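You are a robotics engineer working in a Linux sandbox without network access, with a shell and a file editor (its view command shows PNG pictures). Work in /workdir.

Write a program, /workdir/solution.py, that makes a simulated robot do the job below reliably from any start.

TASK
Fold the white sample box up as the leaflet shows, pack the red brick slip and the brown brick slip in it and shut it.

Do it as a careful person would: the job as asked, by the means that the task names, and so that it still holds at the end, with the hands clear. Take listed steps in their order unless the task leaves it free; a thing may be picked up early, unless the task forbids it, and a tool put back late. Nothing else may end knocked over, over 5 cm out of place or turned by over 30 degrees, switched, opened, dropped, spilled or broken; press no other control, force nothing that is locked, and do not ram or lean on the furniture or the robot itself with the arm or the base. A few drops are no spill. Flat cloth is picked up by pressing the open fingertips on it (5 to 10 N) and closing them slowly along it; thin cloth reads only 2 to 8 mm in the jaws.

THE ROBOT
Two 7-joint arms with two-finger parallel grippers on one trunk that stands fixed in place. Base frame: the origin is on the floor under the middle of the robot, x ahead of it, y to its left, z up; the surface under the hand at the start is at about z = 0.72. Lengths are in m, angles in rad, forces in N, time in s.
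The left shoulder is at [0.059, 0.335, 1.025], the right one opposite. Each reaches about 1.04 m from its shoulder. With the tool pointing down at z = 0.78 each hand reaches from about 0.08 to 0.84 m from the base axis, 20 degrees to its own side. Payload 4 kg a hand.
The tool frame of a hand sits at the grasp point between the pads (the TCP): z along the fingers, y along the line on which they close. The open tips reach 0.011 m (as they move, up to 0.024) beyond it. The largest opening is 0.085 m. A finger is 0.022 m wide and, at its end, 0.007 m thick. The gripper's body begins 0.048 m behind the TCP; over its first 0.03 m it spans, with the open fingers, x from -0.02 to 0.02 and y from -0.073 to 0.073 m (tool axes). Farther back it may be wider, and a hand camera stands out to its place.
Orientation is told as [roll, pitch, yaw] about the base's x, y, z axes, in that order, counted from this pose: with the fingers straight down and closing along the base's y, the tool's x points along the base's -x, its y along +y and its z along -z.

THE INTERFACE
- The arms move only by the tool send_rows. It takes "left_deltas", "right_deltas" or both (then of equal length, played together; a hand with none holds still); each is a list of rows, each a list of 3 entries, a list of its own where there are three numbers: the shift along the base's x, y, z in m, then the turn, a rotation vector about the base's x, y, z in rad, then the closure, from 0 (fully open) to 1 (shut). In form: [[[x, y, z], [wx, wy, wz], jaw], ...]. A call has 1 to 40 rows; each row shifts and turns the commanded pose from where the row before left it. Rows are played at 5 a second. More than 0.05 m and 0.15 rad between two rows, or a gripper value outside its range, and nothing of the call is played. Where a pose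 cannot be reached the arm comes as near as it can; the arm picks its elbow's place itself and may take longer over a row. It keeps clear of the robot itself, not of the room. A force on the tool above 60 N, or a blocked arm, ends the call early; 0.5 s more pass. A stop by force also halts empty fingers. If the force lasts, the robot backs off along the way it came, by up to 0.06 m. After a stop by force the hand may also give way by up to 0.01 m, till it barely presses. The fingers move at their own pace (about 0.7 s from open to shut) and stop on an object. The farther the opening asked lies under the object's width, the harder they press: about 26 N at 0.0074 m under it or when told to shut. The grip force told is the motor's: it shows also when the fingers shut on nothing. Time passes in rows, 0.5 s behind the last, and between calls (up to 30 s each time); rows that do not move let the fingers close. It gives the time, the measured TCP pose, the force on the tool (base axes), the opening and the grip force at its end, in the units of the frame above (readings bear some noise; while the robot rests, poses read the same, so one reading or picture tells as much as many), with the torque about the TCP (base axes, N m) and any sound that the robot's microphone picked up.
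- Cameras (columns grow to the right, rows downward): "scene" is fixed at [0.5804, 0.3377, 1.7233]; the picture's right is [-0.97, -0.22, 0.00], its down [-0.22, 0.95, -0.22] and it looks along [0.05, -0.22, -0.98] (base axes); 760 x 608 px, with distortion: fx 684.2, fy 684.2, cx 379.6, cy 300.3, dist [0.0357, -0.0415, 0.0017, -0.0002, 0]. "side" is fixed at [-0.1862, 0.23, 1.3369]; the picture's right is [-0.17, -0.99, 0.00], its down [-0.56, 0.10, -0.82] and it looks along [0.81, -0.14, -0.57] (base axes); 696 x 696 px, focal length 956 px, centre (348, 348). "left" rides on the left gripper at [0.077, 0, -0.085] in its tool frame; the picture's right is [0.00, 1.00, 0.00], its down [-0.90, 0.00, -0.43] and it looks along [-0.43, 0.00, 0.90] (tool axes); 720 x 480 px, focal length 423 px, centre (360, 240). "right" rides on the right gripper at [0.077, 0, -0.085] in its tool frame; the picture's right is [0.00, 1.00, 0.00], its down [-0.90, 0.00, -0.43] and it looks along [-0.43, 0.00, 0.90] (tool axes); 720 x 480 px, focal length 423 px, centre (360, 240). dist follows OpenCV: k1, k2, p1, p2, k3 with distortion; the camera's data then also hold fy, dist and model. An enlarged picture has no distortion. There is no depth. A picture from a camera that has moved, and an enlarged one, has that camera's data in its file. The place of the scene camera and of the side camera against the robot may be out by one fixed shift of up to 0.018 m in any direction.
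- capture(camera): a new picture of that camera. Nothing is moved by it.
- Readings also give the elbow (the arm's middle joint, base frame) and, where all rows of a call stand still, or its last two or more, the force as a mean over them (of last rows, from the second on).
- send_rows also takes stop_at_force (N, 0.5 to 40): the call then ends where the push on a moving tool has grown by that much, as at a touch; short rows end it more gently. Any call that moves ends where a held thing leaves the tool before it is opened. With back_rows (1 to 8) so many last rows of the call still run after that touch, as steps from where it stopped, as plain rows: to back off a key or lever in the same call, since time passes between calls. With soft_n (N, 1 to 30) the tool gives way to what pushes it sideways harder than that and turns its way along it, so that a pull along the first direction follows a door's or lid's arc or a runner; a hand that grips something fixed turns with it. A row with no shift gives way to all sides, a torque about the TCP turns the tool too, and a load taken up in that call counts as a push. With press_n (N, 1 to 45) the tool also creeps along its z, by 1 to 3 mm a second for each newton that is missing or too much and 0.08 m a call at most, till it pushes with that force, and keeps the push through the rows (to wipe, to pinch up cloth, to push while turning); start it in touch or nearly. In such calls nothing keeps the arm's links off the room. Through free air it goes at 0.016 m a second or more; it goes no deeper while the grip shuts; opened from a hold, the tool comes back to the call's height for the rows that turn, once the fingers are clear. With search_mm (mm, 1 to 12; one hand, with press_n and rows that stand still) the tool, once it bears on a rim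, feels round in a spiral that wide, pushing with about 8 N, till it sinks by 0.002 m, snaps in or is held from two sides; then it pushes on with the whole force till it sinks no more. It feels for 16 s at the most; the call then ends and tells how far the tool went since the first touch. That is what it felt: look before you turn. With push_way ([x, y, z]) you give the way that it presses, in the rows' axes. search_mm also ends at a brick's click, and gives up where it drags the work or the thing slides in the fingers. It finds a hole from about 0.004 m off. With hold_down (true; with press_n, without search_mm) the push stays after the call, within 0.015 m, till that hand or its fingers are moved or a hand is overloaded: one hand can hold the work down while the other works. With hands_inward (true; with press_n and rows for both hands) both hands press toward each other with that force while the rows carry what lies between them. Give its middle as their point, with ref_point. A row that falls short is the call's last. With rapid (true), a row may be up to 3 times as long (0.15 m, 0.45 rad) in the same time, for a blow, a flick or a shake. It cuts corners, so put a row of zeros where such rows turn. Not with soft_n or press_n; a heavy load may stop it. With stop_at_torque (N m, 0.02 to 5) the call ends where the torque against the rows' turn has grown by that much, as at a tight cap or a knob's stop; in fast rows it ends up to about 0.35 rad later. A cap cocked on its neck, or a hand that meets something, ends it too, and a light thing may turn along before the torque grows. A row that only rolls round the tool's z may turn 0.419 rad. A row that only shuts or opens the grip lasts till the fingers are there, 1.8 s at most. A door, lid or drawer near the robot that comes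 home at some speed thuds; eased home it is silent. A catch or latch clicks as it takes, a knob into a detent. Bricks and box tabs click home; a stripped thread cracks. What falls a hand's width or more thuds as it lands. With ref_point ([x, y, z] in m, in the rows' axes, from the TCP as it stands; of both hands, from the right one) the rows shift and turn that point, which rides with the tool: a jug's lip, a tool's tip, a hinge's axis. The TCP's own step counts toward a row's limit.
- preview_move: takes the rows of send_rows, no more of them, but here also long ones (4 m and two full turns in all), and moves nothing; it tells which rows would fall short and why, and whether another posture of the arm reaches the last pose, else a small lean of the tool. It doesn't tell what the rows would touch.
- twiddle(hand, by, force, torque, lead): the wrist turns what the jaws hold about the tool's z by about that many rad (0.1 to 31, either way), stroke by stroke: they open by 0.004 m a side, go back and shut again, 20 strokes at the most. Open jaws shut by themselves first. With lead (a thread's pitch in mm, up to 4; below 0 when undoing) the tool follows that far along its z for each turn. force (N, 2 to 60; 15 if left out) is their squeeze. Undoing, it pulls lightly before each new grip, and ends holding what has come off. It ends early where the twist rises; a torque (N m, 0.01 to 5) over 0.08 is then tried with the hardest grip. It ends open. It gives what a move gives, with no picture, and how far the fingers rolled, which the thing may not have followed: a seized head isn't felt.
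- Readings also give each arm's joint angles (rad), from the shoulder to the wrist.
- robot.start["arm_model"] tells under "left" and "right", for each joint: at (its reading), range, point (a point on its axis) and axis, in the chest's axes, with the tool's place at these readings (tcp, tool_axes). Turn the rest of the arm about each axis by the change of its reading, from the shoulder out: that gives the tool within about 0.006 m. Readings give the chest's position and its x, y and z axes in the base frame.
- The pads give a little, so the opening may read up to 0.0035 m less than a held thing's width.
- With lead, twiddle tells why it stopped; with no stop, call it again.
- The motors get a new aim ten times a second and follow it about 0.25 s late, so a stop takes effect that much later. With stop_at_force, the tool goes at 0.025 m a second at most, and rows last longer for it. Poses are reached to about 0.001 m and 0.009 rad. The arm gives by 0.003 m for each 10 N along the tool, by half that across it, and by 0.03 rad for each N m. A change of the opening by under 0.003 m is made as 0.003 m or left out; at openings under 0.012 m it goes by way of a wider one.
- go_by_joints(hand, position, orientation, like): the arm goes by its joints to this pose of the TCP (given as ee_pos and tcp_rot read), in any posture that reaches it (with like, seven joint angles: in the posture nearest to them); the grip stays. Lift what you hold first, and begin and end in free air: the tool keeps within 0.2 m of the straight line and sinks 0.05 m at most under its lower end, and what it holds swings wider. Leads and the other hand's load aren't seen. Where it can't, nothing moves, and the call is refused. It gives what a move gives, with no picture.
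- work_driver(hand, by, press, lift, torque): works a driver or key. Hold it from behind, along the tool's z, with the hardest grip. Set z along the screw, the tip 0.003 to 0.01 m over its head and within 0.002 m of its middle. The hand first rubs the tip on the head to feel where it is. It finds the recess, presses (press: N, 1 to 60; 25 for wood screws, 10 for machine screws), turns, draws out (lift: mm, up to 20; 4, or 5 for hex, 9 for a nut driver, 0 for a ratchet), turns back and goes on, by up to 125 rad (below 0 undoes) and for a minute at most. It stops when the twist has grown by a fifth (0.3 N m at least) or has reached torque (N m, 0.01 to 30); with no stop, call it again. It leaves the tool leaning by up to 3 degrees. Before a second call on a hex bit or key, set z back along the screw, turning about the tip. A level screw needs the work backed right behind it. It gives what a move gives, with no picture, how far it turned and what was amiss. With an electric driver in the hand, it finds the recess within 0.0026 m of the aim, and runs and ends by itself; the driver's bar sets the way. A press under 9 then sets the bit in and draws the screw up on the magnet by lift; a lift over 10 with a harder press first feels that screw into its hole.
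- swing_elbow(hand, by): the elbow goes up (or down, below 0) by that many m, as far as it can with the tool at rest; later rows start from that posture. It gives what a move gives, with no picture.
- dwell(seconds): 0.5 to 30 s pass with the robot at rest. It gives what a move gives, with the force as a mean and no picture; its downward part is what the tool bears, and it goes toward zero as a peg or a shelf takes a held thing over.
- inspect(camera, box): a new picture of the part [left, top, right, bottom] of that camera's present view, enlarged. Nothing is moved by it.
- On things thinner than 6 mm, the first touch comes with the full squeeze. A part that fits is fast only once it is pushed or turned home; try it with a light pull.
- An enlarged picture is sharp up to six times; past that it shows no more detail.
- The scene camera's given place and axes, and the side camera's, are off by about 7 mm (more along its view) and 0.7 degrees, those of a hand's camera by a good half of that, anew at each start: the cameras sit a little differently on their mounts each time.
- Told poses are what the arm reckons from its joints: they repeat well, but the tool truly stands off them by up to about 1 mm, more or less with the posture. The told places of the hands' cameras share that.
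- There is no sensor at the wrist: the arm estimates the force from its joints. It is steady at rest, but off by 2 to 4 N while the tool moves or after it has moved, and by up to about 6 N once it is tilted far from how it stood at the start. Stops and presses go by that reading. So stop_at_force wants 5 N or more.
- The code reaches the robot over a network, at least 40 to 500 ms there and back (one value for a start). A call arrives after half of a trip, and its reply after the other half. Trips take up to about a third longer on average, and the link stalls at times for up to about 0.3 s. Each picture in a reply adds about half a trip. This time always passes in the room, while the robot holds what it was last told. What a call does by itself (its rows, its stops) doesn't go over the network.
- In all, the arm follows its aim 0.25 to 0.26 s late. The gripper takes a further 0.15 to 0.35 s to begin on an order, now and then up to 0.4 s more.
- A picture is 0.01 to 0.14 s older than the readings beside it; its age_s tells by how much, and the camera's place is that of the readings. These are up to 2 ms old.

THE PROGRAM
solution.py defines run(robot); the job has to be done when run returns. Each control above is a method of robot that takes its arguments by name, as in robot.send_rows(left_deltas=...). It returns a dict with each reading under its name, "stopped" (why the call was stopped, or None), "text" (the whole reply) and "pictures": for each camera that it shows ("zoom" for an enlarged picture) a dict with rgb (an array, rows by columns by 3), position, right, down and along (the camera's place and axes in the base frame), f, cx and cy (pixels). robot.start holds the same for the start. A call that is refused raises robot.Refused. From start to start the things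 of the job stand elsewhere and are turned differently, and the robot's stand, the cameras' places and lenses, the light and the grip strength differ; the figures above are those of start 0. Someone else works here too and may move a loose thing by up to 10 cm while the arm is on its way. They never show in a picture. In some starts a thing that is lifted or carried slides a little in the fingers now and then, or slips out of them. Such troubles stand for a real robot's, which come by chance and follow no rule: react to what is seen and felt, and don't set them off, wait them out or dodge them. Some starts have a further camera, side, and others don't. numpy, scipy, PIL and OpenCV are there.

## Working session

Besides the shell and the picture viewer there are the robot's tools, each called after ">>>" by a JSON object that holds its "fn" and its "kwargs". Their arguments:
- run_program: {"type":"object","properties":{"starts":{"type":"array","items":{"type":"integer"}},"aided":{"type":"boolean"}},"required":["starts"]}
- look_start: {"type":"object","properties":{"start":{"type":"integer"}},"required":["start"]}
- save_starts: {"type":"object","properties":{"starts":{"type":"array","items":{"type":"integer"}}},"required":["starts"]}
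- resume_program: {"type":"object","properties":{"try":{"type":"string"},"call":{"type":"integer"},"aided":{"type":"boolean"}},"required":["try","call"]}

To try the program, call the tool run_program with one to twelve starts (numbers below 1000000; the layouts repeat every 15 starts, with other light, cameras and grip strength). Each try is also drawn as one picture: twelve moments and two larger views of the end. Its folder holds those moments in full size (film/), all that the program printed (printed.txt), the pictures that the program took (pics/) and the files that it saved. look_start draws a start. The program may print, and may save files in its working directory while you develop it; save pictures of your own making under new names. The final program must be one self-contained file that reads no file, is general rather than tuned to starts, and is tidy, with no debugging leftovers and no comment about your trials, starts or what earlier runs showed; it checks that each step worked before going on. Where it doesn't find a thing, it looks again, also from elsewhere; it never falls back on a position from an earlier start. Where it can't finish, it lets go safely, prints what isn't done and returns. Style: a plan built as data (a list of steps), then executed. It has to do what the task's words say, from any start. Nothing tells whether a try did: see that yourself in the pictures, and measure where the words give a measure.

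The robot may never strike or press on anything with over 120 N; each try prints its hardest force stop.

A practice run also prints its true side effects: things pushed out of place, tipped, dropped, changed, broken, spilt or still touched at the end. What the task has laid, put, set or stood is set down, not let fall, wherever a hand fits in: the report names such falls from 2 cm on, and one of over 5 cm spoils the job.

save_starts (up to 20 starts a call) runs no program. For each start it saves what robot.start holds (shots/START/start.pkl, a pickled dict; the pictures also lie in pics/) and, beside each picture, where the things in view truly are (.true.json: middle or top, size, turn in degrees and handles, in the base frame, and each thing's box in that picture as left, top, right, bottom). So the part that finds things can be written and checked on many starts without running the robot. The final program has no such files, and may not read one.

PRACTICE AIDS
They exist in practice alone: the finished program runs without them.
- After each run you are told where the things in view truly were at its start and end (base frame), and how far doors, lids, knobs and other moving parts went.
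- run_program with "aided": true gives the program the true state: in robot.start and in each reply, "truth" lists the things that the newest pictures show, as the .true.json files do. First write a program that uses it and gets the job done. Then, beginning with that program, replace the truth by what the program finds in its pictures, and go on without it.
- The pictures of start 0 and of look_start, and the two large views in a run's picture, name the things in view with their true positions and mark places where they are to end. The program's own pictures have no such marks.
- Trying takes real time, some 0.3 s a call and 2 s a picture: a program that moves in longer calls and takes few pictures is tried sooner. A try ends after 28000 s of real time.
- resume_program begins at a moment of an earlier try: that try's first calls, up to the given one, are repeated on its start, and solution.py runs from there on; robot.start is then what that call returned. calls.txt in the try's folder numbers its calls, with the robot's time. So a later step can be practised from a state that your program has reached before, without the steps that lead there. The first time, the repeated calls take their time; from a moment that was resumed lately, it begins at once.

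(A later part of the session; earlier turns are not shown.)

```bash
cd /workdir; cat dev/model.py | sed -n '1,5p' >/dev/null; cat dev/plan.py dev/see.py
```

```text
# ---------------------------------------------------------------- room for the arms
# Balls that cover a hand, as x, y, z from the TCP and radius; those off the middle in y move with the jaws.

SHOULDERS = {"left": vec(59, 335, 1025), "right": vec(59, -335, 1025)}
UPPER_ARM, FOREARM, WRIST = 421.0, 314.0, 309.5
FINGER_BALLS = [(0, 4, 12, 12), (0, 6, -6, 13), (0, 16, -26, 17), (0, 34, -44, 17), (0, 48, -62, 17)]
BODY_BALLS = [(0, 0, -62, 30), (0, 0, -95, 44), (0, 0, -135, 46), (0, 0, -180, 48), (0, 0, -225, 48), (0, 0, -268, 50),
              (0, 0, -310, 54), (80, 0, -90, 27), (55, 0, -108, 18), (56, 26, -165, 26), (56, -26, -165, 26),
              (-50, 0, -105, 22), (-50, 0, -125, 22)]
BALLS = np.array([(x, s * y, z, r) for x, y, z, r in FINGER_BALLS for s in (1, -1)] + BODY_BALLS, float)
SPREAD = np.array([s * k for k in (0.5, 0.5, 0.45, 0.28, 0.12) for s in (1, -1)] + [0] * len(BODY_BALLS))
WRIST_BALL = 2 * len(FINGER_BALLS) + 6
RADII = np.r_[BALLS[:, 3], [50] * 4]


def posture(hand, poses):
    """For each pose: the centres of the balls that cover hand and forearm, and the arm's ease there (below 0: none).

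    An arm lacks ease near the ends of its joints, and where the upper arm stands upright or the wrist is straight.
    """
    axes, tcp = tool_axes(poses), tcp_of(poses)
    along = axes[..., 2]
    wrist = tcp - WRIST * along
    line = wrist - SHOULDERS[hand]
    span = np.linalg.norm(line, axis=-1, keepdims=True)
    ahead = np.clip((span ** 2 + UPPER_ARM ** 2 - FOREARM ** 2) / (2 * span), 0, UPPER_ARM)
    rise = unit(UP - unit(line) * unit(line)[..., 2:])
    elbow = SHOULDERS[hand] + unit(line) * ahead + rise * np.sqrt(UPPER_ARM ** 2 - ahead ** 2)
    forearm, knuckle = unit(wrist - elbow), np.cross(unit(line), rise)
    hinge = np.cross(along, forearm)
    pitch = (hinge * knuckle).sum(-1, keepdims=True)
    bend = np.degrees(np.arctan2(pitch[..., 0], (forearm * along).sum(-1)))
    hinge = hinge * np.sign(pitch) + 0.25 * knuckle
    roll = np.degrees(np.arctan2((hinge * axes[..., 0]).sum(-1), (hinge * axes[..., 1]).sum(-1)))
    twist = poses[..., 5] - np.degrees(np.arctan2(line[..., 1], line[..., 0]))
    stoop = np.degrees(np.arccos(unit(line)[..., 2]) - np.arccos(ahead[..., 0] / UPPER_ARM))
    limits = [(712 - span[..., 0]) / 2, span[..., 0] - 330, 104 - bend, 158 - abs(roll), 165 - abs(twist), 1.5 * (stoop - 6)]
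    ease = np.min(limits + [np.maximum(bend / 1.4, 0.1)], 0)
    local = BALLS[:, :3] + SPREAD[:, None] * vec(0, 1, 0) * poses[..., None, 6:7]
    balls = tcp[..., None, :] + np.einsum("...ij,...kj->...ki", axes, local)
    arm = wrist[..., None, :] + (elbow - wrist)[..., None, :] * vec(0.2, 0.45, 0.7, 1)[:, None]
    return np.concatenate([balls, arm], -2), ease


def distances(a, b):
    """Between all points of a and all of b, over their last but one axes."""
    squares = (a * a).sum(-1)[..., :, None] + (b * b).sum(-1)[..., None, :] - 2 * a @ np.swapaxes(b, -1, -2)
    return np.sqrt(np.maximum(squares, 0))


def room_between(balls, others):
    return (distances(balls, others) - RADII[:, None] - RADII).min((-1, -2))


def room_from(points, balls, skip=0):
    if not len(points):
        return np.full(balls.shape[:-2], 999.0)
    return (distances(balls[..., skip:, :], points).min(-1) - RADII[skip:]).min(-1)


def in_sight(poses, points):
    """For each pose: the share of the points that the hand's camera has in its picture, clear of the fingers."""
    x, y, z = np.moveaxis((points - tcp_of(poses)[:, None]) @ tool_axes(poses) - (77, 0, -85), -1, 0)
    right, down = abs(y / (0.9 * z - 0.43 * x)), (-0.9 * x - 0.43 * z) / (0.9 * z - 0.43 * x)
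    return ((right < 0.8) & (-0.53 < down) & (down < np.where(right > 0.22, 0.25, 0.04))).mean(1)


def stances(leans, yaws, gap=0.0):
    """Poses without a place, for all leans and all yaws and their full turns."""
    yaws = [wrap(yaw) + more for yaw in yaws for more in (-360, 0, 360) if abs(wrap(yaw) + more) < 215]
    return np.array([(0, 0, 0, lean[0], lean[1], yaw, gap) for lean in leans for yaw in yaws], float)


def leans_around(sizes, count=12):
    return [size * heading(a) for size in sizes for a in (np.arange(count) * 360.0 / count if size else [0.0])]


# ---------------------------------------------------------------- seeing

class Camera:
    """How far a camera is out on its mount (degrees and mm, in its axes), and how it shows card and table."""

    def __init__(self, doubt):
        self.error, self.doubt, self.hues = np.zeros(6), np.repeat(doubt, 3), None


class View:
    def __init__(self, camera, picture, balls=()):
        self.camera = camera
        self.mount = np.array([picture[key] for key in ("right", "down", "along")]), 1000 * vec(*picture["position"])
        self.focal, self.centre = vec(picture["f"], picture.get("fy", picture["f"])), vec(picture["cx"], picture["cy"]) - 0.5
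        self.dist = np.zeros(5) if picture.get("dist") is None else picture["dist"]
        light = np.log(cv2.GaussianBlur(np.float32(picture["rgb"][..., :3]), (0, 0), 0.8) + 4)
        self.hue, self.light = light[..., 0] - light[..., 2], light.mean(-1)
        self.hue[self.covered(np.reshape(balls, (-1, 4))) | (self.light < np.percentile(self.light, 90) - 2)] = np.nan

    def covered(self, balls):
        """The pixels behind these balls."""
        height, width = self.hue.shape
        pixels = np.stack(np.meshgrid(np.arange(1.5, width, 4), np.arange(1.5, height, 4)), -1)
        rays = unit(np.dstack([(pixels - self.centre) / self.focal, np.ones(pixels.shape[:2])])) @ self.axes
        lines = balls[:, :3] - self.eye
        spans = (lines ** 2).sum(1) - balls[:, 3] ** 2
        mask = (rays @ lines[spans > 0].T > np.sqrt(spans[spans > 0])).any(-1)
        return cv2.resize(np.uint8(mask), (width, height), interpolation=cv2.INTER_NEAREST) > 0

    @property
    def axes(self):
        return turn(self.camera.error[:3], 1) @ self.mount[0]

    @property
    def eye(self):
        return self.mount[1] + self.camera.error[3:] @ self.mount[0]

    @property
    def tan(self):
        """For each pixel: 0 on card, 1 on the table, more on the slips, not a number where the robot is."""
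        card, table = self.camera.hues
        return (self.hue - np.float32(card)) / np.float32(table - card)

    def project(self, points):
        seen = (points - self.eye) @ self.axes.T
        x, y = np.moveaxis(np.clip(seen[..., :2] / np.maximum(seen[..., 2:], 1), -50, 50), -1, 0)
        k1, k2, p1, p2, k3 = self.dist
        r = np.minimum(x * x + y * y, 1)
        gain = 1 + r * (k1 + r * (k2 + r * k3))
        bent = [x * gain + 2 * p1 * x * y + p2 * (r + 2 * x * x), y * gain + 2 * p2 * x * y + p1 * (r + 2 * y * y)]
        return self.centre + self.focal * np.stack(bent, -1)

    def shadow(self, points):
        """Where points seem to lie on the table; those nearly as high as the camera are taken to be lower."""
        height = self.eye[2] - TABLE
        return self.eye + (points - self.eye) * height / np.maximum(self.eye[2] - points[..., 2:], height / 2.5)


def sample(image, pixels):
    return cv2.remap(image, np.float32(pixels), None, cv2.INTER_LINEAR, borderValue=np.nan)


class Grid:
    """Square cells on the table around a point."""

    def __init__(self, centre, reach, cell):
        self.cell, self.half = cell, int(reach / cell)
        self.corner = centre[:2] - self.half * cell
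        x, y = np.meshgrid(*(self.corner[:, None] + cell * np.arange(2 * self.half + 1)))
        self.points = np.stack([x, y, np.full_like(x, TABLE)], -1)

    def index(self, points):
        return (points[..., :2] - self.corner) / self.cell

    def filled(self, solids):
        mask = np.zeros(self.points.shape[:2], np.uint8)
        for corners in solids:
            cv2.fillConvexPoly(mask, cv2.convexHull(np.int32(16 * self.index(corners))), 1, shift=4)
        return mask


def search(view, feature, thing, reach, yaws, cell, band=4):
    """Slides and turns a thing's silhouette to where a feature drops most from inside to outside of it."""
    size = max(np.linalg.norm(view.shadow(corners) - thing.origin, axis=1).max() for corners in thing.solids())
    stencil, field = Grid(thing.origin, 1.15 * size + 3 * band * cell, cell), Grid(thing.origin, reach + 1.15 * size, cell)
    plan = feature(field.points)
    known, plan = np.float32(np.isfinite(plan)), np.float32(np.nan_to_num(plan))
    inner = slice(field.half - int(reach / cell), field.half + int(reach / cell) + 1)
    best = (-np.inf, thing)
    for yaw in yaws:
        mask = np.float32(stencil.filled([view.shadow(corners) for corners in thing.moved(0, 0, yaw).solids()]))
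        rim, score = mask - cv2.GaussianBlur(mask, (0, 0), band), 0
        for side in (1, -1):
            kernel = np.maximum(side * rim, 0) / np.maximum(side * rim, 0).sum()
            total, weight = (cv2.filter2D(image, -1, kernel, borderType=cv2.BORDER_CONSTANT)[inner, inner] for image in (plan, known))
            score = score + side * (total + 0.5 * (1 - weight))
        place = field.points[inner, inner].reshape(-1, 3)[score.argmax()]
        best = max(best, (score.max(), thing.moved(*(place - thing.origin)[:2], yaw)), key=lambda found: found[0])
    return best


def shows(eye, points, thing, slabs):
    """Whether each sight line first meets a plain face of a thing, and neither a cut edge nor nothing."""
    nearest, met = np.full(len(points), np.inf), np.full((len(points), 2), 1e3)
    for rotation, shift, outline, thickness in slabs:
        start, way = (eye - shift) @ rotation, (points - eye) @ rotation
        normals, limits = bounds(tuple(outline), thickness)
        speed = normals @ way.T + 1e-9
        steps = (limits - normals @ start)[:, None] / speed
        enter, leave = np.where(speed < 0, steps, 0).max(0), np.where(speed > 0, steps, nearest).min(0)
        hit = enter < np.minimum(leave, nearest)
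        nearest[hit], met[hit] = enter[hit], start[:2] + way[hit, :2] * enter[hit, None]
    return np.isfinite(nearest) & thing.plain(met)


class Outline:
    """The points of some slabs of a thing where a view should show its plain faces end."""

    def __init__(self, view, thing, which=None):
        self.view, slabs = view, thing.slabs()
        rims = [(i, *rim(tuple(slabs[i][2]), slabs[i][3])) for i in which or range(len(slabs))]
        self.slab = np.concatenate([[i] * len(flat) for i, flat, _ in rims])
        self.flat = np.vstack([flat for _, flat, _ in rims])
        along = np.vstack([tangents @ slabs[i][0].T for i, _, tangents in rims])
        points = self.points(slabs)
        across = unit(np.cross(along, view.eye - points))
        probes = points + vec(-2.2, -1.3, -0.2, 0.2, 1.3, 2.2)[:, None, None] * across
        plain = shows(view.eye, probes.reshape(-1, 3), thing, slabs).reshape(6, -1)
        way = 1 * (plain[:3].all(0) & ~plain[3:5].any(0)) - (plain[3:].all(0) & ~plain[1:3].any(0))
        self.pixels, self.away = view.project(points), across * way[:, None]
        self.tangent = view.project(points + along) - self.pixels
        self.normal = unit(self.tangent[:, ::-1] * (1, -1))
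        self.normal *= np.sign((self.normal * (view.project(points + self.away) - self.pixels)).sum(1, keepdims=True))
        self.size = np.linalg.norm(points - view.eye, axis=1) / view.focal[0]
        self.keep((way != 0) & np.isfinite(sample(view.hue, self.pixels[None])[0]))

    def keep(self, which):
        for name in ("slab", "flat", "pixels", "away", "tangent", "normal", "size"):
            setattr(self, name, getattr(self, name)[which])

    def points(self, slabs):
        rotations, shifts = (np.array([slab[i] for slab in slabs])[self.slab] for i in (0, 1))
        return (rotations @ self.flat[..., None])[..., 0] + shifts

    def find(self, feature, reach):
        """For each point: how sharply a feature drops within reach of it (below 0: bare table), and how many pixels outward."""
        if not len(self.flat):
            return np.zeros((2, 0))
        span = max(int(reach / np.median(self.size)), 2)
        steps = np.arange(-span - 3, span + 4)
        lines = self.pixels[:, None] + self.normal[:, None] * steps[:, None]
        profile = np.mean([sample(feature, lines + side * self.tangent[:, None]) for side in np.linspace(-2.5, 2.5, 5)], 0)
        drop = np.nan_to_num(profile[:, :-4] + profile[:, 1:-3] - profile[:, 3:-1] - profile[:, 4:]) / 2
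        drop = np.maximum(drop, 0) * (1 - 0.4 * abs(steps[2:-2]) / span)
        peak = 1 + drop[:, 1:-1].argmax(1)
        before, top, after = (drop[np.arange(len(drop)), peak + i] for i in (-1, 0, 1))
        offset = steps[peak + 2] + np.clip((after - before) / np.maximum(2 * (2 * top - before - after), 1e-6), -1, 1)
        return np.where(profile.max(1) < -0.6, -0.5, top), offset

    def misses(self, slabs):
        return ((self.view.project(self.points(slabs)) - self.pixels) * self.normal).sum(1) * self.size


def fit(views, feature, thing, reaches, cameras=(), loose=(), which=None):
    """Moves a thing, bends its loose panels and corrects the cameras till its outline lies on the edges in the views.

    Gives the thing, and how many points of its outline in view lie on an edge and how many don't.
    """
    features, loose = [feature(view) for view in views], list(loose)
    values = np.concatenate([np.zeros(3 + len(loose))] + [camera.error for camera in cameras])
    doubts = np.concatenate([[50] * 3, [4] * len(loose)] + [2 * camera.doubt for camera in cameras])

    def varied(values):
        for camera, error in zip(cameras, values[3 + len(loose):].reshape(-1, 6)):
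            camera.error = error.copy()
        moved = thing.moved(*values[:3])
        return moved.folded({name: thing.angles[name] + by for name, by in zip(loose, values[3:])}) if loose else moved

    def misses(values):
        slabs = varied(values).slabs()
        return np.concatenate([outline.misses(slabs) for outline in outlines])

    for reach in reaches:
        outlines = [Outline(view, varied(values), which) for view in views]
        count = sum(len(outline.flat) for outline in outlines)
        for outline, image in zip(outlines, features):
            drop, offset = outline.find(image, reach)
            outline.pixels += outline.normal * offset[:, None]
            outline.keep(drop > 0.27)
        values = least_squares(lambda v: np.r_[misses(v), v / doubts], values, loss="cauchy", f_scale=max(reach / 5, 0.6), max_nfev=12).x
    good = (abs(misses(values)) < 2).sum()
    return varied(values), good, count - good


def fold_to_fit(views, box, way):
    """Finds how far the panels of a way have come along it, and how far each is off it; in doubt they stay as believed."""
    features = [faces(view) for view in views]

    def likeness(shape):
        drops = [Outline(view, shape).find(image, 3)[0] for view, image in zip(views, features)]
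        return (np.minimum(np.concatenate(drops), 0.7) - 0.2).sum()

    keys = np.array(list(way.values()), float).T
    steps = [a + (b - a) * share for a, b in zip(keys, keys[1:]) for share in np.linspace(0, 1, int(abs(b - a).sum() / 4) + 1)]
    best = max((box.folded(dict(zip(way, angles))) for angles in steps), key=likeness)
    for name in list(way) * 2 * (len(way) > 1):
        bends = [np.clip(best.angles[name] + by, min(way[name]), max(way[name])) for by in sorted(range(-30, 31, 3), key=abs)]
        best = max((best.folded({name: bend}) for bend in bends), key=likeness)
    return best if likeness(best) > likeness(box) + 5 * (len(box.family(way)) - 1) else box


def faces(view):
    return -np.clip(view.tan, 0, 1.25)


def cardness(view):
    return np.clip(1 - view.tan, 0, 1)


def on_table(view, image):
    return lambda points: sample(image, view.project(points))


def guess_hues(view):
    """Of the two most common hues before the robot, card has the cooler and the table the warmer."""
    hues = on_table(view, view.hue)(Grid(vec(550, 50), 350, 5).points)
    hues = hues[np.isfinite(hues)]
    pair = np.percentile(hues, (10, 85))
    for _ in range(8):
        pair = [np.median(hues[hues < np.mean(pair)]), np.median(hues[hues >= np.mean(pair)])]
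    view.camera.hues = pair


def learn_hues(view, box):
    """Takes the hue of card from within the box's outline, and that of the table from around it."""
    outline = Outline(view, box)
    card, table = (sample(view.hue, view.project(outline.points(box.slabs()) + step * outline.away)[None]) for step in (-14, 14))
    card = np.nanmedian(card)
    view.camera.hues = card, np.median(table[table > (card + np.nanpercentile(table, 70)) / 2])


def find_box(view, box, reach, yaws):
    """Card differs from the table in hue, and from the floor beyond the table in brightness."""
    wood = view.light[view.tan > 0.6]
    bright = np.clip((view.light - (np.median(wood) if len(wood) else 0)) / 0.35, 0, 1)
    feature = on_table(view, cardness(view) * np.float32(0.4 + 0.6 * bright))
    _, box = search(view, feature, box, reach, yaws, 5)
    return search(view, feature, box, 12, range(-4, 5), 2.5)


def slipness(view, colour):
    tan = view.tan
    return np.clip((tan - 1.7) / 0.5, 0, 1) if colour == "red" else np.clip((tan - 0.95) / 0.36, 0, 1.5) * (tan < 2)


def find_slip(view, colour, slip, reach):
    feature = on_table(view, slipness(view, colour))
    _, slip = search(view, feature, slip, reach, range(-180 if any(slip.angles.values()) else 0, 180, 10), 4, 2)
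    return search(view, feature, slip, 9, range(-8, 9, 2), 1.5)


def find_tilted_slip(views, colour, near):
    """Tries a slip flat, leaning and on its edge, and gives the one that suits all views best."""
    fits = []
    for (pitch, roll), view in itertools.product(((0, 0), (28, 0), (50, 0), (0, 25), (0, 60), (0, 90)), views):
        score, slip = find_slip(view, colour, Slip(near, 0, {"pitch": pitch, "roll": roll}), 70)
        if score > 0.3:
            slip, good, bad = fit(views, lambda view: slipness(view, colour), slip, (10, 6, 4), loose=slip.angles if pitch or roll else ())
            fits.append((good / (good + bad + 10) + 0.08 * (pitch == roll == 0), slip))
    if not fits:
        raise Failed(f"the {colour} slip is not where it seemed to be")
    return max(fits, key=lambda found: found[0])[1]


def lid_lies_level(views, box):
    """Whether two views, laid onto the place of the shut lid, show the same print there, and not the slips."""
    flat = np.stack(np.meshgrid(np.arange(-66, 67, 1.5), np.arange(128, 238, 1.5)), -1)
    points = box.folded({"back wall": 90, "lid": 90}).on("lid", flat, -CARD / 2)
    tans = np.array([sample(view.tan, view.project(points)) for view in views])
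    seen = np.isfinite(tans).all(0)
    if seen.mean() < 0.4 or (tans > 0.8).mean((1, 2)).max() > 0.35:
        return False
    plans = [sample(view.light, view.project(points)) for view in views]
    plans = [np.where(seen, plan, np.median(plan[seen])) for plan in plans]
    first, second = ((plan - cv2.GaussianBlur(plan, (0, 0), 8)) * seen for plan in plans)
    return cv2.matchTemplate(first, second[6:-6, 6:-6], cv2.TM_CCOEFF_NORMED).max() > 0.66


class Table:
    """What a view from above tells of the table around the flat box."""

    def __init__(self, view, box):
        self.grid = grid = Grid(vec(600, 50), 600, 3)
        tan = on_table(view, view.tan)(grid.points)
        wood = cv2.morphologyEx(np.uint8(tan > 0.62), cv2.MORPH_OPEN, np.ones((3, 3)))
        card = cv2.dilate(grid.filled(box.solids()), np.ones((5, 5)))
        _, parts = cv2.connectedComponents(wood | card)
        wood &= parts == np.median(parts[card > 0])
        top = cv2.fillConvexPoly(0 * wood, cv2.convexHull(cv2.findNonZero(wood)), 1)
        self.inside = cv2.distanceTransform(top, cv2.DIST_L2, 5) * grid.cell
        self.other = top & ~wood & ~card & np.isfinite(tan)
        self.clear = cv2.distanceTransform(1 - (self.other & (self.inside > 9)), cv2.DIST_L2, 5) * grid.cell
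        self.plan = np.where((self.inside > 6) & (card == 0), np.clip(1 - tan, 0, 1), np.nan).astype(np.float32)
        self.leaflet = self.find_leaflet(view, box)

    def read(self, image, points, beyond=0.0):
        cells = np.float32(self.grid.index(points)).reshape(len(points), -1, 2)
        return cv2.remap(image, cells, None, cv2.INTER_LINEAR, borderValue=beyond).reshape(points.shape[:-1])

    def find_leaflet(self, view, box):
        _, parts, sizes, _ = cv2.connectedComponentsWithStats(cv2.erode(self.other, np.ones((9, 9))))
        if len(sizes) < 2 or sizes[1:, 4].max() * self.grid.cell ** 2 < 8000:
            return None
        paper = self.grid.points[parts == 1 + sizes[1:, 4].argmax()]
        nearest = paper[np.argsort(np.linalg.norm(paper - box.origin, axis=1))[:len(paper) // 3]].mean(0)
        away = nearest - box.origin
        leaflet = Leaflet(nearest, np.degrees(np.arctan2(away[1], away[0])) - 90)
        for reach, yaws, cell in ((200, range(-64, 65, 8), 10), (60, range(-12, 13, 3), 6), (24, range(-3, 4), 4)):
            _, leaflet = search(view, lambda points: self.read(self.plan, points, np.nan), leaflet, reach, yaws, cell, 3)
        return leaflet


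def stages(box, way):
    return [box.folded(dict(zip(way, angles))) for angles in zip(*way.values())] or [box]


def measure(views, box, way):
    """Fits the panels of a way, and the sides and ears for as long as the front does not lock them."""
    box = fold_to_fit(views, box, way) if way else box
    free = [name for name in PANELS if name.endswith(("side", "ear")) and box.angles["front wall"] < 80]
    return fit(views, faces, box, (5, 3, 3), loose=[name for name in PANELS if name in [*way, *free] and abs(box.angles[name]) > 3])


def locate(views, box, way):
    """Places the box by the panels that have not been worked on, and measures it; searches around where that goes badly."""
    rest = [i for i in range(len(PANELS)) if i not in box.family(way)]
    places = [fit(views, faces, box, (12, 6, 3), which=rest)[0]]
    fits = [measure(views, places[0], way)]
    for shape, view in itertools.product(stages(box, way), views):
        if any(good > max(2 * bad, 40) for _, good, bad in fits):
            break
        place = fit(views, faces, find_box(view, shape, 120, range(-30, 31, 6))[1], (12, 6, 3), which=rest)[0]
        if all(np.linalg.norm(place.origin - known.origin) > 3 for known in places):
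            places.append(place)
            fits.append(measure(views, place, way))
    return max(fits, key=lambda found: found[1] - found[2] / 3 + 15 * (found is fits[0]))
```

```bash
cd /workdir; cat dev/eyes.py dev/steps.py
```

```text
# ---------------------------------------------------------------- getting about

HOVER = 12.0
CLEAR = 80.0
ROOM = 20.0
MOST_OFFSET = 33.0
RIGHTMOST = -450.0
NOTHING = np.zeros((0, 3))
WAITING = {"left": [(480, 580, 1020), (450, 440, 920), (370, 420, 880)],
           "right": [(490, -290, 1010), (390, -310, 900), (400, -340, 820)]}


def lowest(pose):
    return -tip_corners(pose)[:, 2].min()


class Mover:
    """Chooses postures and ways for the hands among the things that are known."""

    def __init__(self, robot):
        self.arms = Arms(robot)
        self.box, self.table, self.slips = None, None, {}
        self.tried, self.chosen = [], None

    def room_from_things(self, balls):
        room = balls[..., 1] - RIGHTMOST
        if self.table and self.table.leaflet:
            room = np.minimum(room, self.table.leaflet.distance(balls))
        return (room - RADII).min(-1)

    def rate(self, hand, poses, edges=NOTHING, skip=0):
        """Cost of each row of poses for a hand (infinite where it can't be), and the balls that it fills."""
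        balls, ease = posture(hand, poses)
        raised = poses + np.outer(poses[..., 2] < TABLE + 70, np.r_[80 * UP, 0, 0, 0, 0]).reshape(poses.shape)
        ease = np.minimum(ease, posture(hand, raised)[1] + 4).min(1)
        room = np.minimum(self.room_from_things(balls).min(1), room_from(edges, balls, skip).min(1) + 4)
        cost = abs(poses[:, 0, 5] - self.arms.aim[hand][5]) / 200 - np.minimum(ease, 15) / 10 - np.minimum(room, 20) / 10
        for tried_by, yaw in self.tried:
            cost += 1.2 * (tried_by == hand) * (abs(poses[:, 0, 5] - yaw) < 45)
        return np.where((ease > 0) & (room > 5), cost, np.inf), balls

    def choose(self, work, shapes=()):
        """Chooses the hand, and the row of poses, for work that takes one hand."""
        edges = np.vstack([shape.standing() for shape in shapes] + [NOTHING])
        costs = [self.rate(hand, work, edges, 8)[0] + np.linalg.norm(work[..., 3:5], axis=-1).mean(1) / 6
                 + abs(np.diff(work[..., 5])).sum(1) / 200 for hand in HANDS]
        if not np.isfinite(costs).any():
            raise Failed("no hand can get there")
        hand, row = np.unravel_index(np.argmin(costs), np.shape(costs))
        self.chosen = HANDS[hand], work[row, 0, 5]
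        return HANDS[hand], work[row]

    def share(self, work, spots, shapes, lean=(0, 0, 0), holds=None, hands=HANDS):
        """Chooses which hand works and which holds, and how each leans.

        work: rows of poses, any one of which would do the work; spots: where the other hand may press.
        """
        edges = np.vstack([shape.standing() for shape in shapes] + [NOTHING])
        if holds is None:
            holds = stances(leans_around((0, 12, 22, 32, 42)), np.arange(0, 360, 30))
            holds = holds[abs((holds[:, 3:5] * heading(holds[:, 5] + 90)[:, :2]).sum(1)) < 17]
            holds[:, 2] = [lowest(pose) for pose in holds]
        spots = np.reshape(spots, (len(spots), -1, 3))
        holds = np.vstack([holds.reshape(len(holds), -1, 7) + np.pad(spot, ((0, 0), (0, 4))) for spot in spots])
        best = (np.inf,)
        for hand in hands:
            work_cost, work_balls = self.rate(hand, work, edges, 8)
            work_cost += np.linalg.norm(work[:, 0, 3:5] - lean[:2], axis=1) / 10
            hold_cost, hold_balls = self.rate(other(hand), holds, edges)
            hold_cost += (holds[:, 0, 3:5] ** 2).sum(1) / 700
            usable = np.argsort(hold_cost)[:min(np.isfinite(hold_cost).sum(), 600)]
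            for i in np.argsort(work_cost)[:30]:
                if not len(usable) or work_cost[i] + hold_cost[usable[0]] - 4 >= best[0]:
                    break
                room = room_between(hold_balls[usable], work_balls[i]).min(1)
                apart = (work_balls[i, 0, :, 1] - hold_balls[usable, 0, :, 1]) * side_of(hand)
                crossed = np.maximum(100 - apart[:, WRIST_BALL], 0) + np.maximum(-apart[:, 0], 0)
                tight = np.maximum(30 - room, 0) ** 2 / 50
                cost = work_cost[i] + hold_cost[usable] - np.minimum(room, 36) / 9 + tight + crossed / 40
                cost[(room < 12) | (apart[:, WRIST_BALL] < 0)] = np.inf
                if cost.min() < best[0]:
                    best = cost.min(), hand, work[i], holds[usable[cost.argmin()]]
        if len(best) == 1:
            raise Failed("the hands find no room")
        self.chosen = best[1], best[2][0, 5]
        return best[1:]

    def room_along(self, ways, start):
        """The least room that the hands have on their ways, from each other and from things."""
        poses = self.arms.samples(start, ways, 25.0)
        balls, room = {}, 999.0
        for hand in HANDS:
            balls[hand], ease = posture(hand, poses[hand])
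            room = min(room, self.room_from_things(balls[hand]).min() + 10, 3 * (ease.min() - min(ease[0], 0)) + 45)
        return min(room, room_between(*balls.values()).min()), len(poses["left"])

    def travel(self, goals, level=None):
        """Takes one hand or both up, over and down to their goals by the shortest way that is free."""
        level = level or max(TABLE + CLEAR, self.box.edges()[:, 2].max() + 30)
        self.arms.raise_elbows(goals)
        self.arms.settle(*goals)
        now = {hand: self.arms.pose(hand) for hand in HANDS}
        random = np.random.default_rng(0)

        def raised(poses):
            lift = max(level - min(poses[hand][2] for hand in goals), 0)
            return {**now, **{h: shifted(poses[h], UP * np.clip(level + 70 - poses[h][2], 0, lift)) for h in goals}}

        first, last, end = raised(now), raised(goals), {**now, **goals}

        def via(hand, share, swerve):
            pose = first[hand] + (last[hand] - first[hand]) * share
            pose[3:5] *= random.choice([0.0, 1.0])
            return shifted(pose, swerve)

        def detours():
            yield []
            for hand in goals:
                yield [{**first, hand: last[hand]}]
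            for count in range(400):
                size, stops = min(60 + 2 * count, 260), 1 + count % 3
                swerves = {h: size * random.random() * random.uniform((-1, 0, 0), (0.3, 1, 0.7)) * (1, side_of(h), 1) for h in HANDS}
                shares = {h: np.sort(np.clip(random.uniform(-0.5, 1.5, stops), 0, 1)) for h in goals}
                yield [{**now, **{h: via(h, shares[h][i], swerves[h]) for h in goals}} for i in range(stops)]

        def room_at(poses):
            return self.room_along({hand: [poses[hand]] for hand in HANDS}, poses)[0]

        best = (np.inf, -1.0, None)
        wanted = min([ROOM] + [room_at(poses) - 2 for poses in (now, first, last, end)])
        for count, stages in enumerate(detours()):
            ways = {h: [stage[h] for stage in [first] + stages + [last, end]] for h in HANDS}
            room, rows = self.room_along(ways, now)
            best = min(best, (rows + 4 * max(wanted - room, 0), room, ways), key=lambda option: option[0])
            if best[1] >= wanted and not 2 < count < 60:
                break
        _, room, ways = best
        if room < min(0, room_at(now) - 2):
            raise Failed("the hands find no free way")
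        self.arms.move({hand: ways[hand] for hand in goals}, step=48)
        self.arms.raise_elbows(goals)

    def upright(self, hand, point):
        """The pose at a point that asks the least turning of an idle hand."""
        line = point - SHOULDERS[hand]
        ahead = np.degrees(np.arctan2(line[1], line[0]))
        return np.r_[point, 0, 0, np.clip(self.arms.aim[hand][5], ahead - 130, ahead + 130), 0]

    def aside(self, hand, way):
        """Where a hand waits while the other goes along a way."""
        poses = np.array([self.upright(hand, vec(*place)) for place in WAITING[hand]])[:, None]
        cost, balls = self.rate(hand, poses)
        room = room_between(balls, posture(other(hand), np.reshape(way, (-1, 7)))[0]).min(1)
        return poses[np.argmin(cost - np.minimum(room, 80) / 10), 0]

    def unwind(self):
        """Brings an arm whose shoulder or wrist has turned over back into its usual posture."""
        for hand in HANDS:
            joints = np.degrees(self.arms.reply[hand + "_joint angles"])
            if min(joints[1], joints[5]) < 0 or abs(joints[2]) > 75:
                self.travel({h: self.upright(h, vec(520, 80 + 300 * side_of(h), 1070)) for h in HANDS})
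                self.arms.straighten(hand)


# ---------------------------------------------------------------- keeping track of things

class Watcher(Mover):
    """Finds the things, and keeps what is known of them up to date."""

    def __init__(self, robot):
        super().__init__(robot)
        self.cameras = {name: Camera((0.4, 4) if name in HANDS else (0.7, 14)) for name in robot.start["pictures"]}
        self.views, self.doubtful = [], set()

    def view(self, name):
        picture = self.arms.robot.capture(camera=name)["pictures"][name]
        view = View(self.cameras[name], picture, self.arms.balls(name))
        if view.camera.hues is None:
            guess_hues(view)
        return view

    def wide_views(self):
        """Views of the whole table, one after the other for as long as more are asked for."""
        for name in ("scene", "side", "scene"):
            if name in self.cameras:
                self.travel({hand: self.upright(hand, vec(*WAITING[hand][0])) for hand in HANDS}, 1010)
                yield self.view(name)
        self.travel({hand: vec(560, 40 + 130 * side_of(hand), 1030, 0, 0, 0, 0) for hand in HANDS}, 1010)
        yield from map(self.view, HANDS)

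    def overlook(self, points, height=210.0, turned=False):
        """Views of these points from both hands, side by side above them."""
        goals, (x, y, _) = {}, points.mean(0)
        height = max(TABLE + height, self.box.edges()[:, 2].max() + 50)
        for hand in HANDS:
            side, now = side_of(hand), self.arms.aim[hand][5]
            yaws = [yaw for yaw in range(-180, 181, 30) if side * heading(yaw)[1] > -0.6 and not (turned and abs(wrap(yaw - now)) < 130)]
            poses = vec(*[(x + ahead, y + 125 * side, height + more, 0, 0, yaw, 0)
                          for ahead in range(-270, 121, 30) for more in (0, 90) for yaw in yaws])
            cost = self.rate(hand, poses[:, None])[0] + (poses[:, 2] - height) / 20 - 8 * in_sight(poses, points)
            if not np.isfinite(cost).any():
                raise Failed("the hands cannot get above the box")
            goals[hand] = poses[cost.argmin()]
        self.travel(goals)
        return [self.view(hand) for hand in HANDS]

    def survey(self):
        """Finds the flat box, the table and the slips, and learns from far and near views how the cameras sit."""
        for camera in self.cameras.values():
            camera.error = np.zeros(6)
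        for wide in self.wide_views():
            score, rough = find_box(wide, Box(vec(550, 50, TABLE), 0), 350, range(-180, 180, 6))
            if score > 0.3:
                break
        else:
            raise Failed("the flat box is nowhere to be seen")
        learn_hues(wide, rough)
        self.box, self.table = rough, Table(wide, rough)
        rim = np.vstack([rough.on(name, along_outline(PANELS[name][3], 14)[0]) for name in PANELS if name not in ("floor", "lid")])
        views = self.overlook(rim, 235)
        _, box = max((find_box(view, rough, 130, range(-30, 31, 6)) for view in views), key=lambda found: found[0])
        for view in views:
            learn_hues(view, box)
        wide.camera.error[3:] += wide.mount[0] @ (box.origin - rough.origin)
        views += self.overlook(rim, 190, turned=True)
        box, *_ = fit(views + [wide], faces, box, (14, 8), {view.camera: None for view in views + [wide]})
        views += self.overlook(rim, 60)
        box, good, bad = fit(views + [wide], faces, box, (12, 6, 4, 3), {view.camera: None for view in views + [wide]})
        if good < 2.5 * bad or np.linalg.norm(wide.camera.error[3:]) > 55:
            raise Failed("the views of the box do not agree")
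        self.box, self.table = box, Table(wide, box)
        for colour in SLIPS:
            self.spot_slip(colour, [wide], vec(500, 0), 380)

    def spot_slip(self, colour, views, near, reach, roll=0):
        """Looks for a slip around a point; tells whether it was seen."""
        slip = Slip(np.r_[near[:2], TABLE], 0, {"roll": roll})
        score, slip = max((find_slip(view, colour, slip, reach) for view in views), key=lambda found: found[0])
        if score > 0.5:
            self.slips[colour] = Slip(slip.origin + UP * CARD * self.box.plain(self.box.local(slip.origin)[:2]), slip.yaw)
        return score > 0.5

    def seek_slip(self, colour):
        """Looks all over the table for a slip whose place is not known."""
        for roll in (0, 90):
            if colour in self.slips or any(self.spot_slip(colour, [view], vec(500, 0), 380, roll) for view in self.wide_views()):
                return
            self.doubtful.add(colour)
        raise Failed(f"the {colour} slip is nowhere to be seen")

    def look(self, way):
        """Measures where the box lies, how far the panels of a way have been folded, and where the slips lie."""
        self.unwind()
        wide_views = self.wide_views()
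        for last in (False, False, True):
            shapes = stages(self.box, way)
            points = [shape.on(name, along_outline(PANELS[name][3], 14)[0]) for shape in (shapes[0], shapes[-1]) for name in way or ["floor"]]
            views = self.overlook(np.vstack(points + [self.box.edges()[::8]]))
            box, good, bad = locate(views, self.box, way)
            in_place = np.linalg.norm(box.origin - self.box.origin) < 6
            if good > max((0.9 if in_place else 1.6) * bad, 40) or last:
                break
            wide = next(wide_views)
            score, rough = max((find_box(wide, shape, 170, range(-48, 49, 6)) for shape in shapes), key=lambda found: found[0])
            self.box = rough if score > 0.25 else self.box
        if good < max(0.7 * bad, 40):
            raise Failed("the box is nowhere to be seen")
        self.box, self.views = box, views
        for colour in SLIPS:
            self.spot_slip(colour, views, self.slips.get(colour, self.box).origin, 130)

    def has_moved(self, views):
        """Tells whether these views show the box elsewhere than it was seen, and goes by them if so."""
        box, good, bad = locate(views, self.box, {})
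        moved = good > max(bad, 40) and np.linalg.norm(box.origin - self.box.origin) > 12
        self.box = box if moved else self.box
        return moved

    def approach(self, goals, way=None):
        """Takes the hands to their goals, and makes sure on the way that the things still lie where they were seen."""
        arms = self.arms
        lift = UP * max(TABLE + 95 - min(pose[2] for pose in goals.values()), 0)
        self.travel({hand: shifted(goals[hand], lift) if hand in goals else self.aside(hand, way) for hand in HANDS})
        if self.has_moved([self.view(hand) for hand in goals]):
            raise Failed("the box no longer lies where it was seen")
        idle = {hand: arms.force(hand) for hand in goals}
        arms.move({hand: [pose] for hand, pose in goals.items()})
        if any((arms.force(hand) - idle[hand])[2] > 6.5 for hand in goals):
            self.doubtful.update(name for name, slip in self.slips.items()
                                 if any(np.linalg.norm(pose[:2] - slip.origin[:2]) < 150 for pose in goals.values()))
            raise Failed("something lies under the fingers")


# ---------------------------------------------------------------- the plan

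def stands(least):
    return lambda job, name: job.box.angles[name] >= least


def front_raised(job):
    angles = job.box.angles
    return angles["wall top"] + angles["inner wall"] >= 60 and angles["front wall"] >= 7


def front_locked(job):
    return job.box.angles["front wall"] >= 80 and job.arms.clicks > 0


def lies_aside(job, colour):
    return job.packed(colour) and np.ptp(np.sign(job.box.local(job.slips[colour].edges())[:, 0])) == 0


def within_reach(job):
    return np.linalg.norm((job.box.at(0, 182) - LID_PLACE)[:2]) < 200


def back_creased(job):
    return job.box.angles["back wall"] >= 5


def lid_shut(job):
    return lid_lies_level(job.views, job.box)


def side_way(name):
    """A side that is bent far over presses its ears outward."""
    return {name: (0, 50, 110), **{name.replace("side", ear): (0, -15, -60) for ear in ("front ear", "back ear")}}


TRIES = 5
FRONT_WAY = {"front wall": (0, 0, 21, 51, 91), "wall top": (0, 6, 6, 33, 82), "inner wall": (0, 75, 75, 75, 100)}
LID_WAY = {"back wall": (0, 15, 50, 90, 92), "lid": (0, 0, 40, 55, 92)}

# What is done, how and to what; the angles that panels take on their way; how to tell that it has worked.
Step = collections.namedtuple("Step", "words action arguments way worked")
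PLAN = [
    *[Step(f"fold the {name} up", Job.fold_side, (name,), side_way(name), stands(66))
      for name in ("left side", "right side")],
    *[Step(f"fold the {name} in", Job.fold_ear, (name,), {name: (-80, 130)}, stands(66))
      for name in ("right back ear", "right front ear", "left front ear", "left back ear")],
    Step("crease the front", Job.raise_front, (), FRONT_WAY, front_raised),
    Step("roll the front over the ears and lock it", Job.roll_front, (), FRONT_WAY, front_locked),
    Step("pack the red slip", Job.pack, ("red",), {}, Job.packed),
    Step("push the red slip aside", Job.push_aside, ("red",), {}, lies_aside),
    Step("pack the brown slip", Job.pack, ("brown",), {}, Job.packed),
    Step("bring the lid within reach", Job.draw_near, (), {}, within_reach),
    *[Step(f"fold the {name} up", Job.fold_lid_flap, (name,), {name: (0, 130)}, stands(least))
      for name, least in (("right lid wing", 76), ("left lid wing", 76), ("lid flap", 48))],
    *[Step(f"have the {colour} slip in the box", Job.pack, (colour,), {}, Job.packed) for colour in SLIPS],
    Step("crease the back wall", Job.crease_back, (), LID_WAY, back_creased),
    Step("shut the lid", Job.shut_lid, (), LID_WAY, lid_shut),
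]


def attempt(job, words, action, *arguments):
    """Tells whether an action ran to its end; if not, whatever the reason, the hands let go."""
    try:
        action(job, *arguments)
        return True
    except Exception as trouble:
        print(f"{words}: {trouble}")
    try:
        job.let_go()
    except (Failed, job.arms.robot.Refused) as trouble:
        print(f"let go: {trouble}")
    return False


def carry_out(job, step):
    """Tries a step, in another posture each time, till a look shows that it has worked; tells whether it has."""
    job.tried = []
    for _ in range(TRIES):
        job.chosen = None
        attempt(job, step.words, step.action, *step.arguments)
        if not any(attempt(job, "look at the box", Job.look, step.way) for _ in range(2)):
            return False
        if step.worked(job, *step.arguments):
            return True
        job.tried += [job.chosen] if job.chosen else []
    return False


def run(robot):
    job, undone = Job(robot), list(PLAN)
    if any(attempt(job, "find the things", Job.survey) for _ in range(TRIES)):
        while undone and carry_out(job, undone[0]):
            undone.pop(0)
    print("Not done: " + "; ".join(step.words for step in undone) if undone else "The box is packed and shut.")
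```

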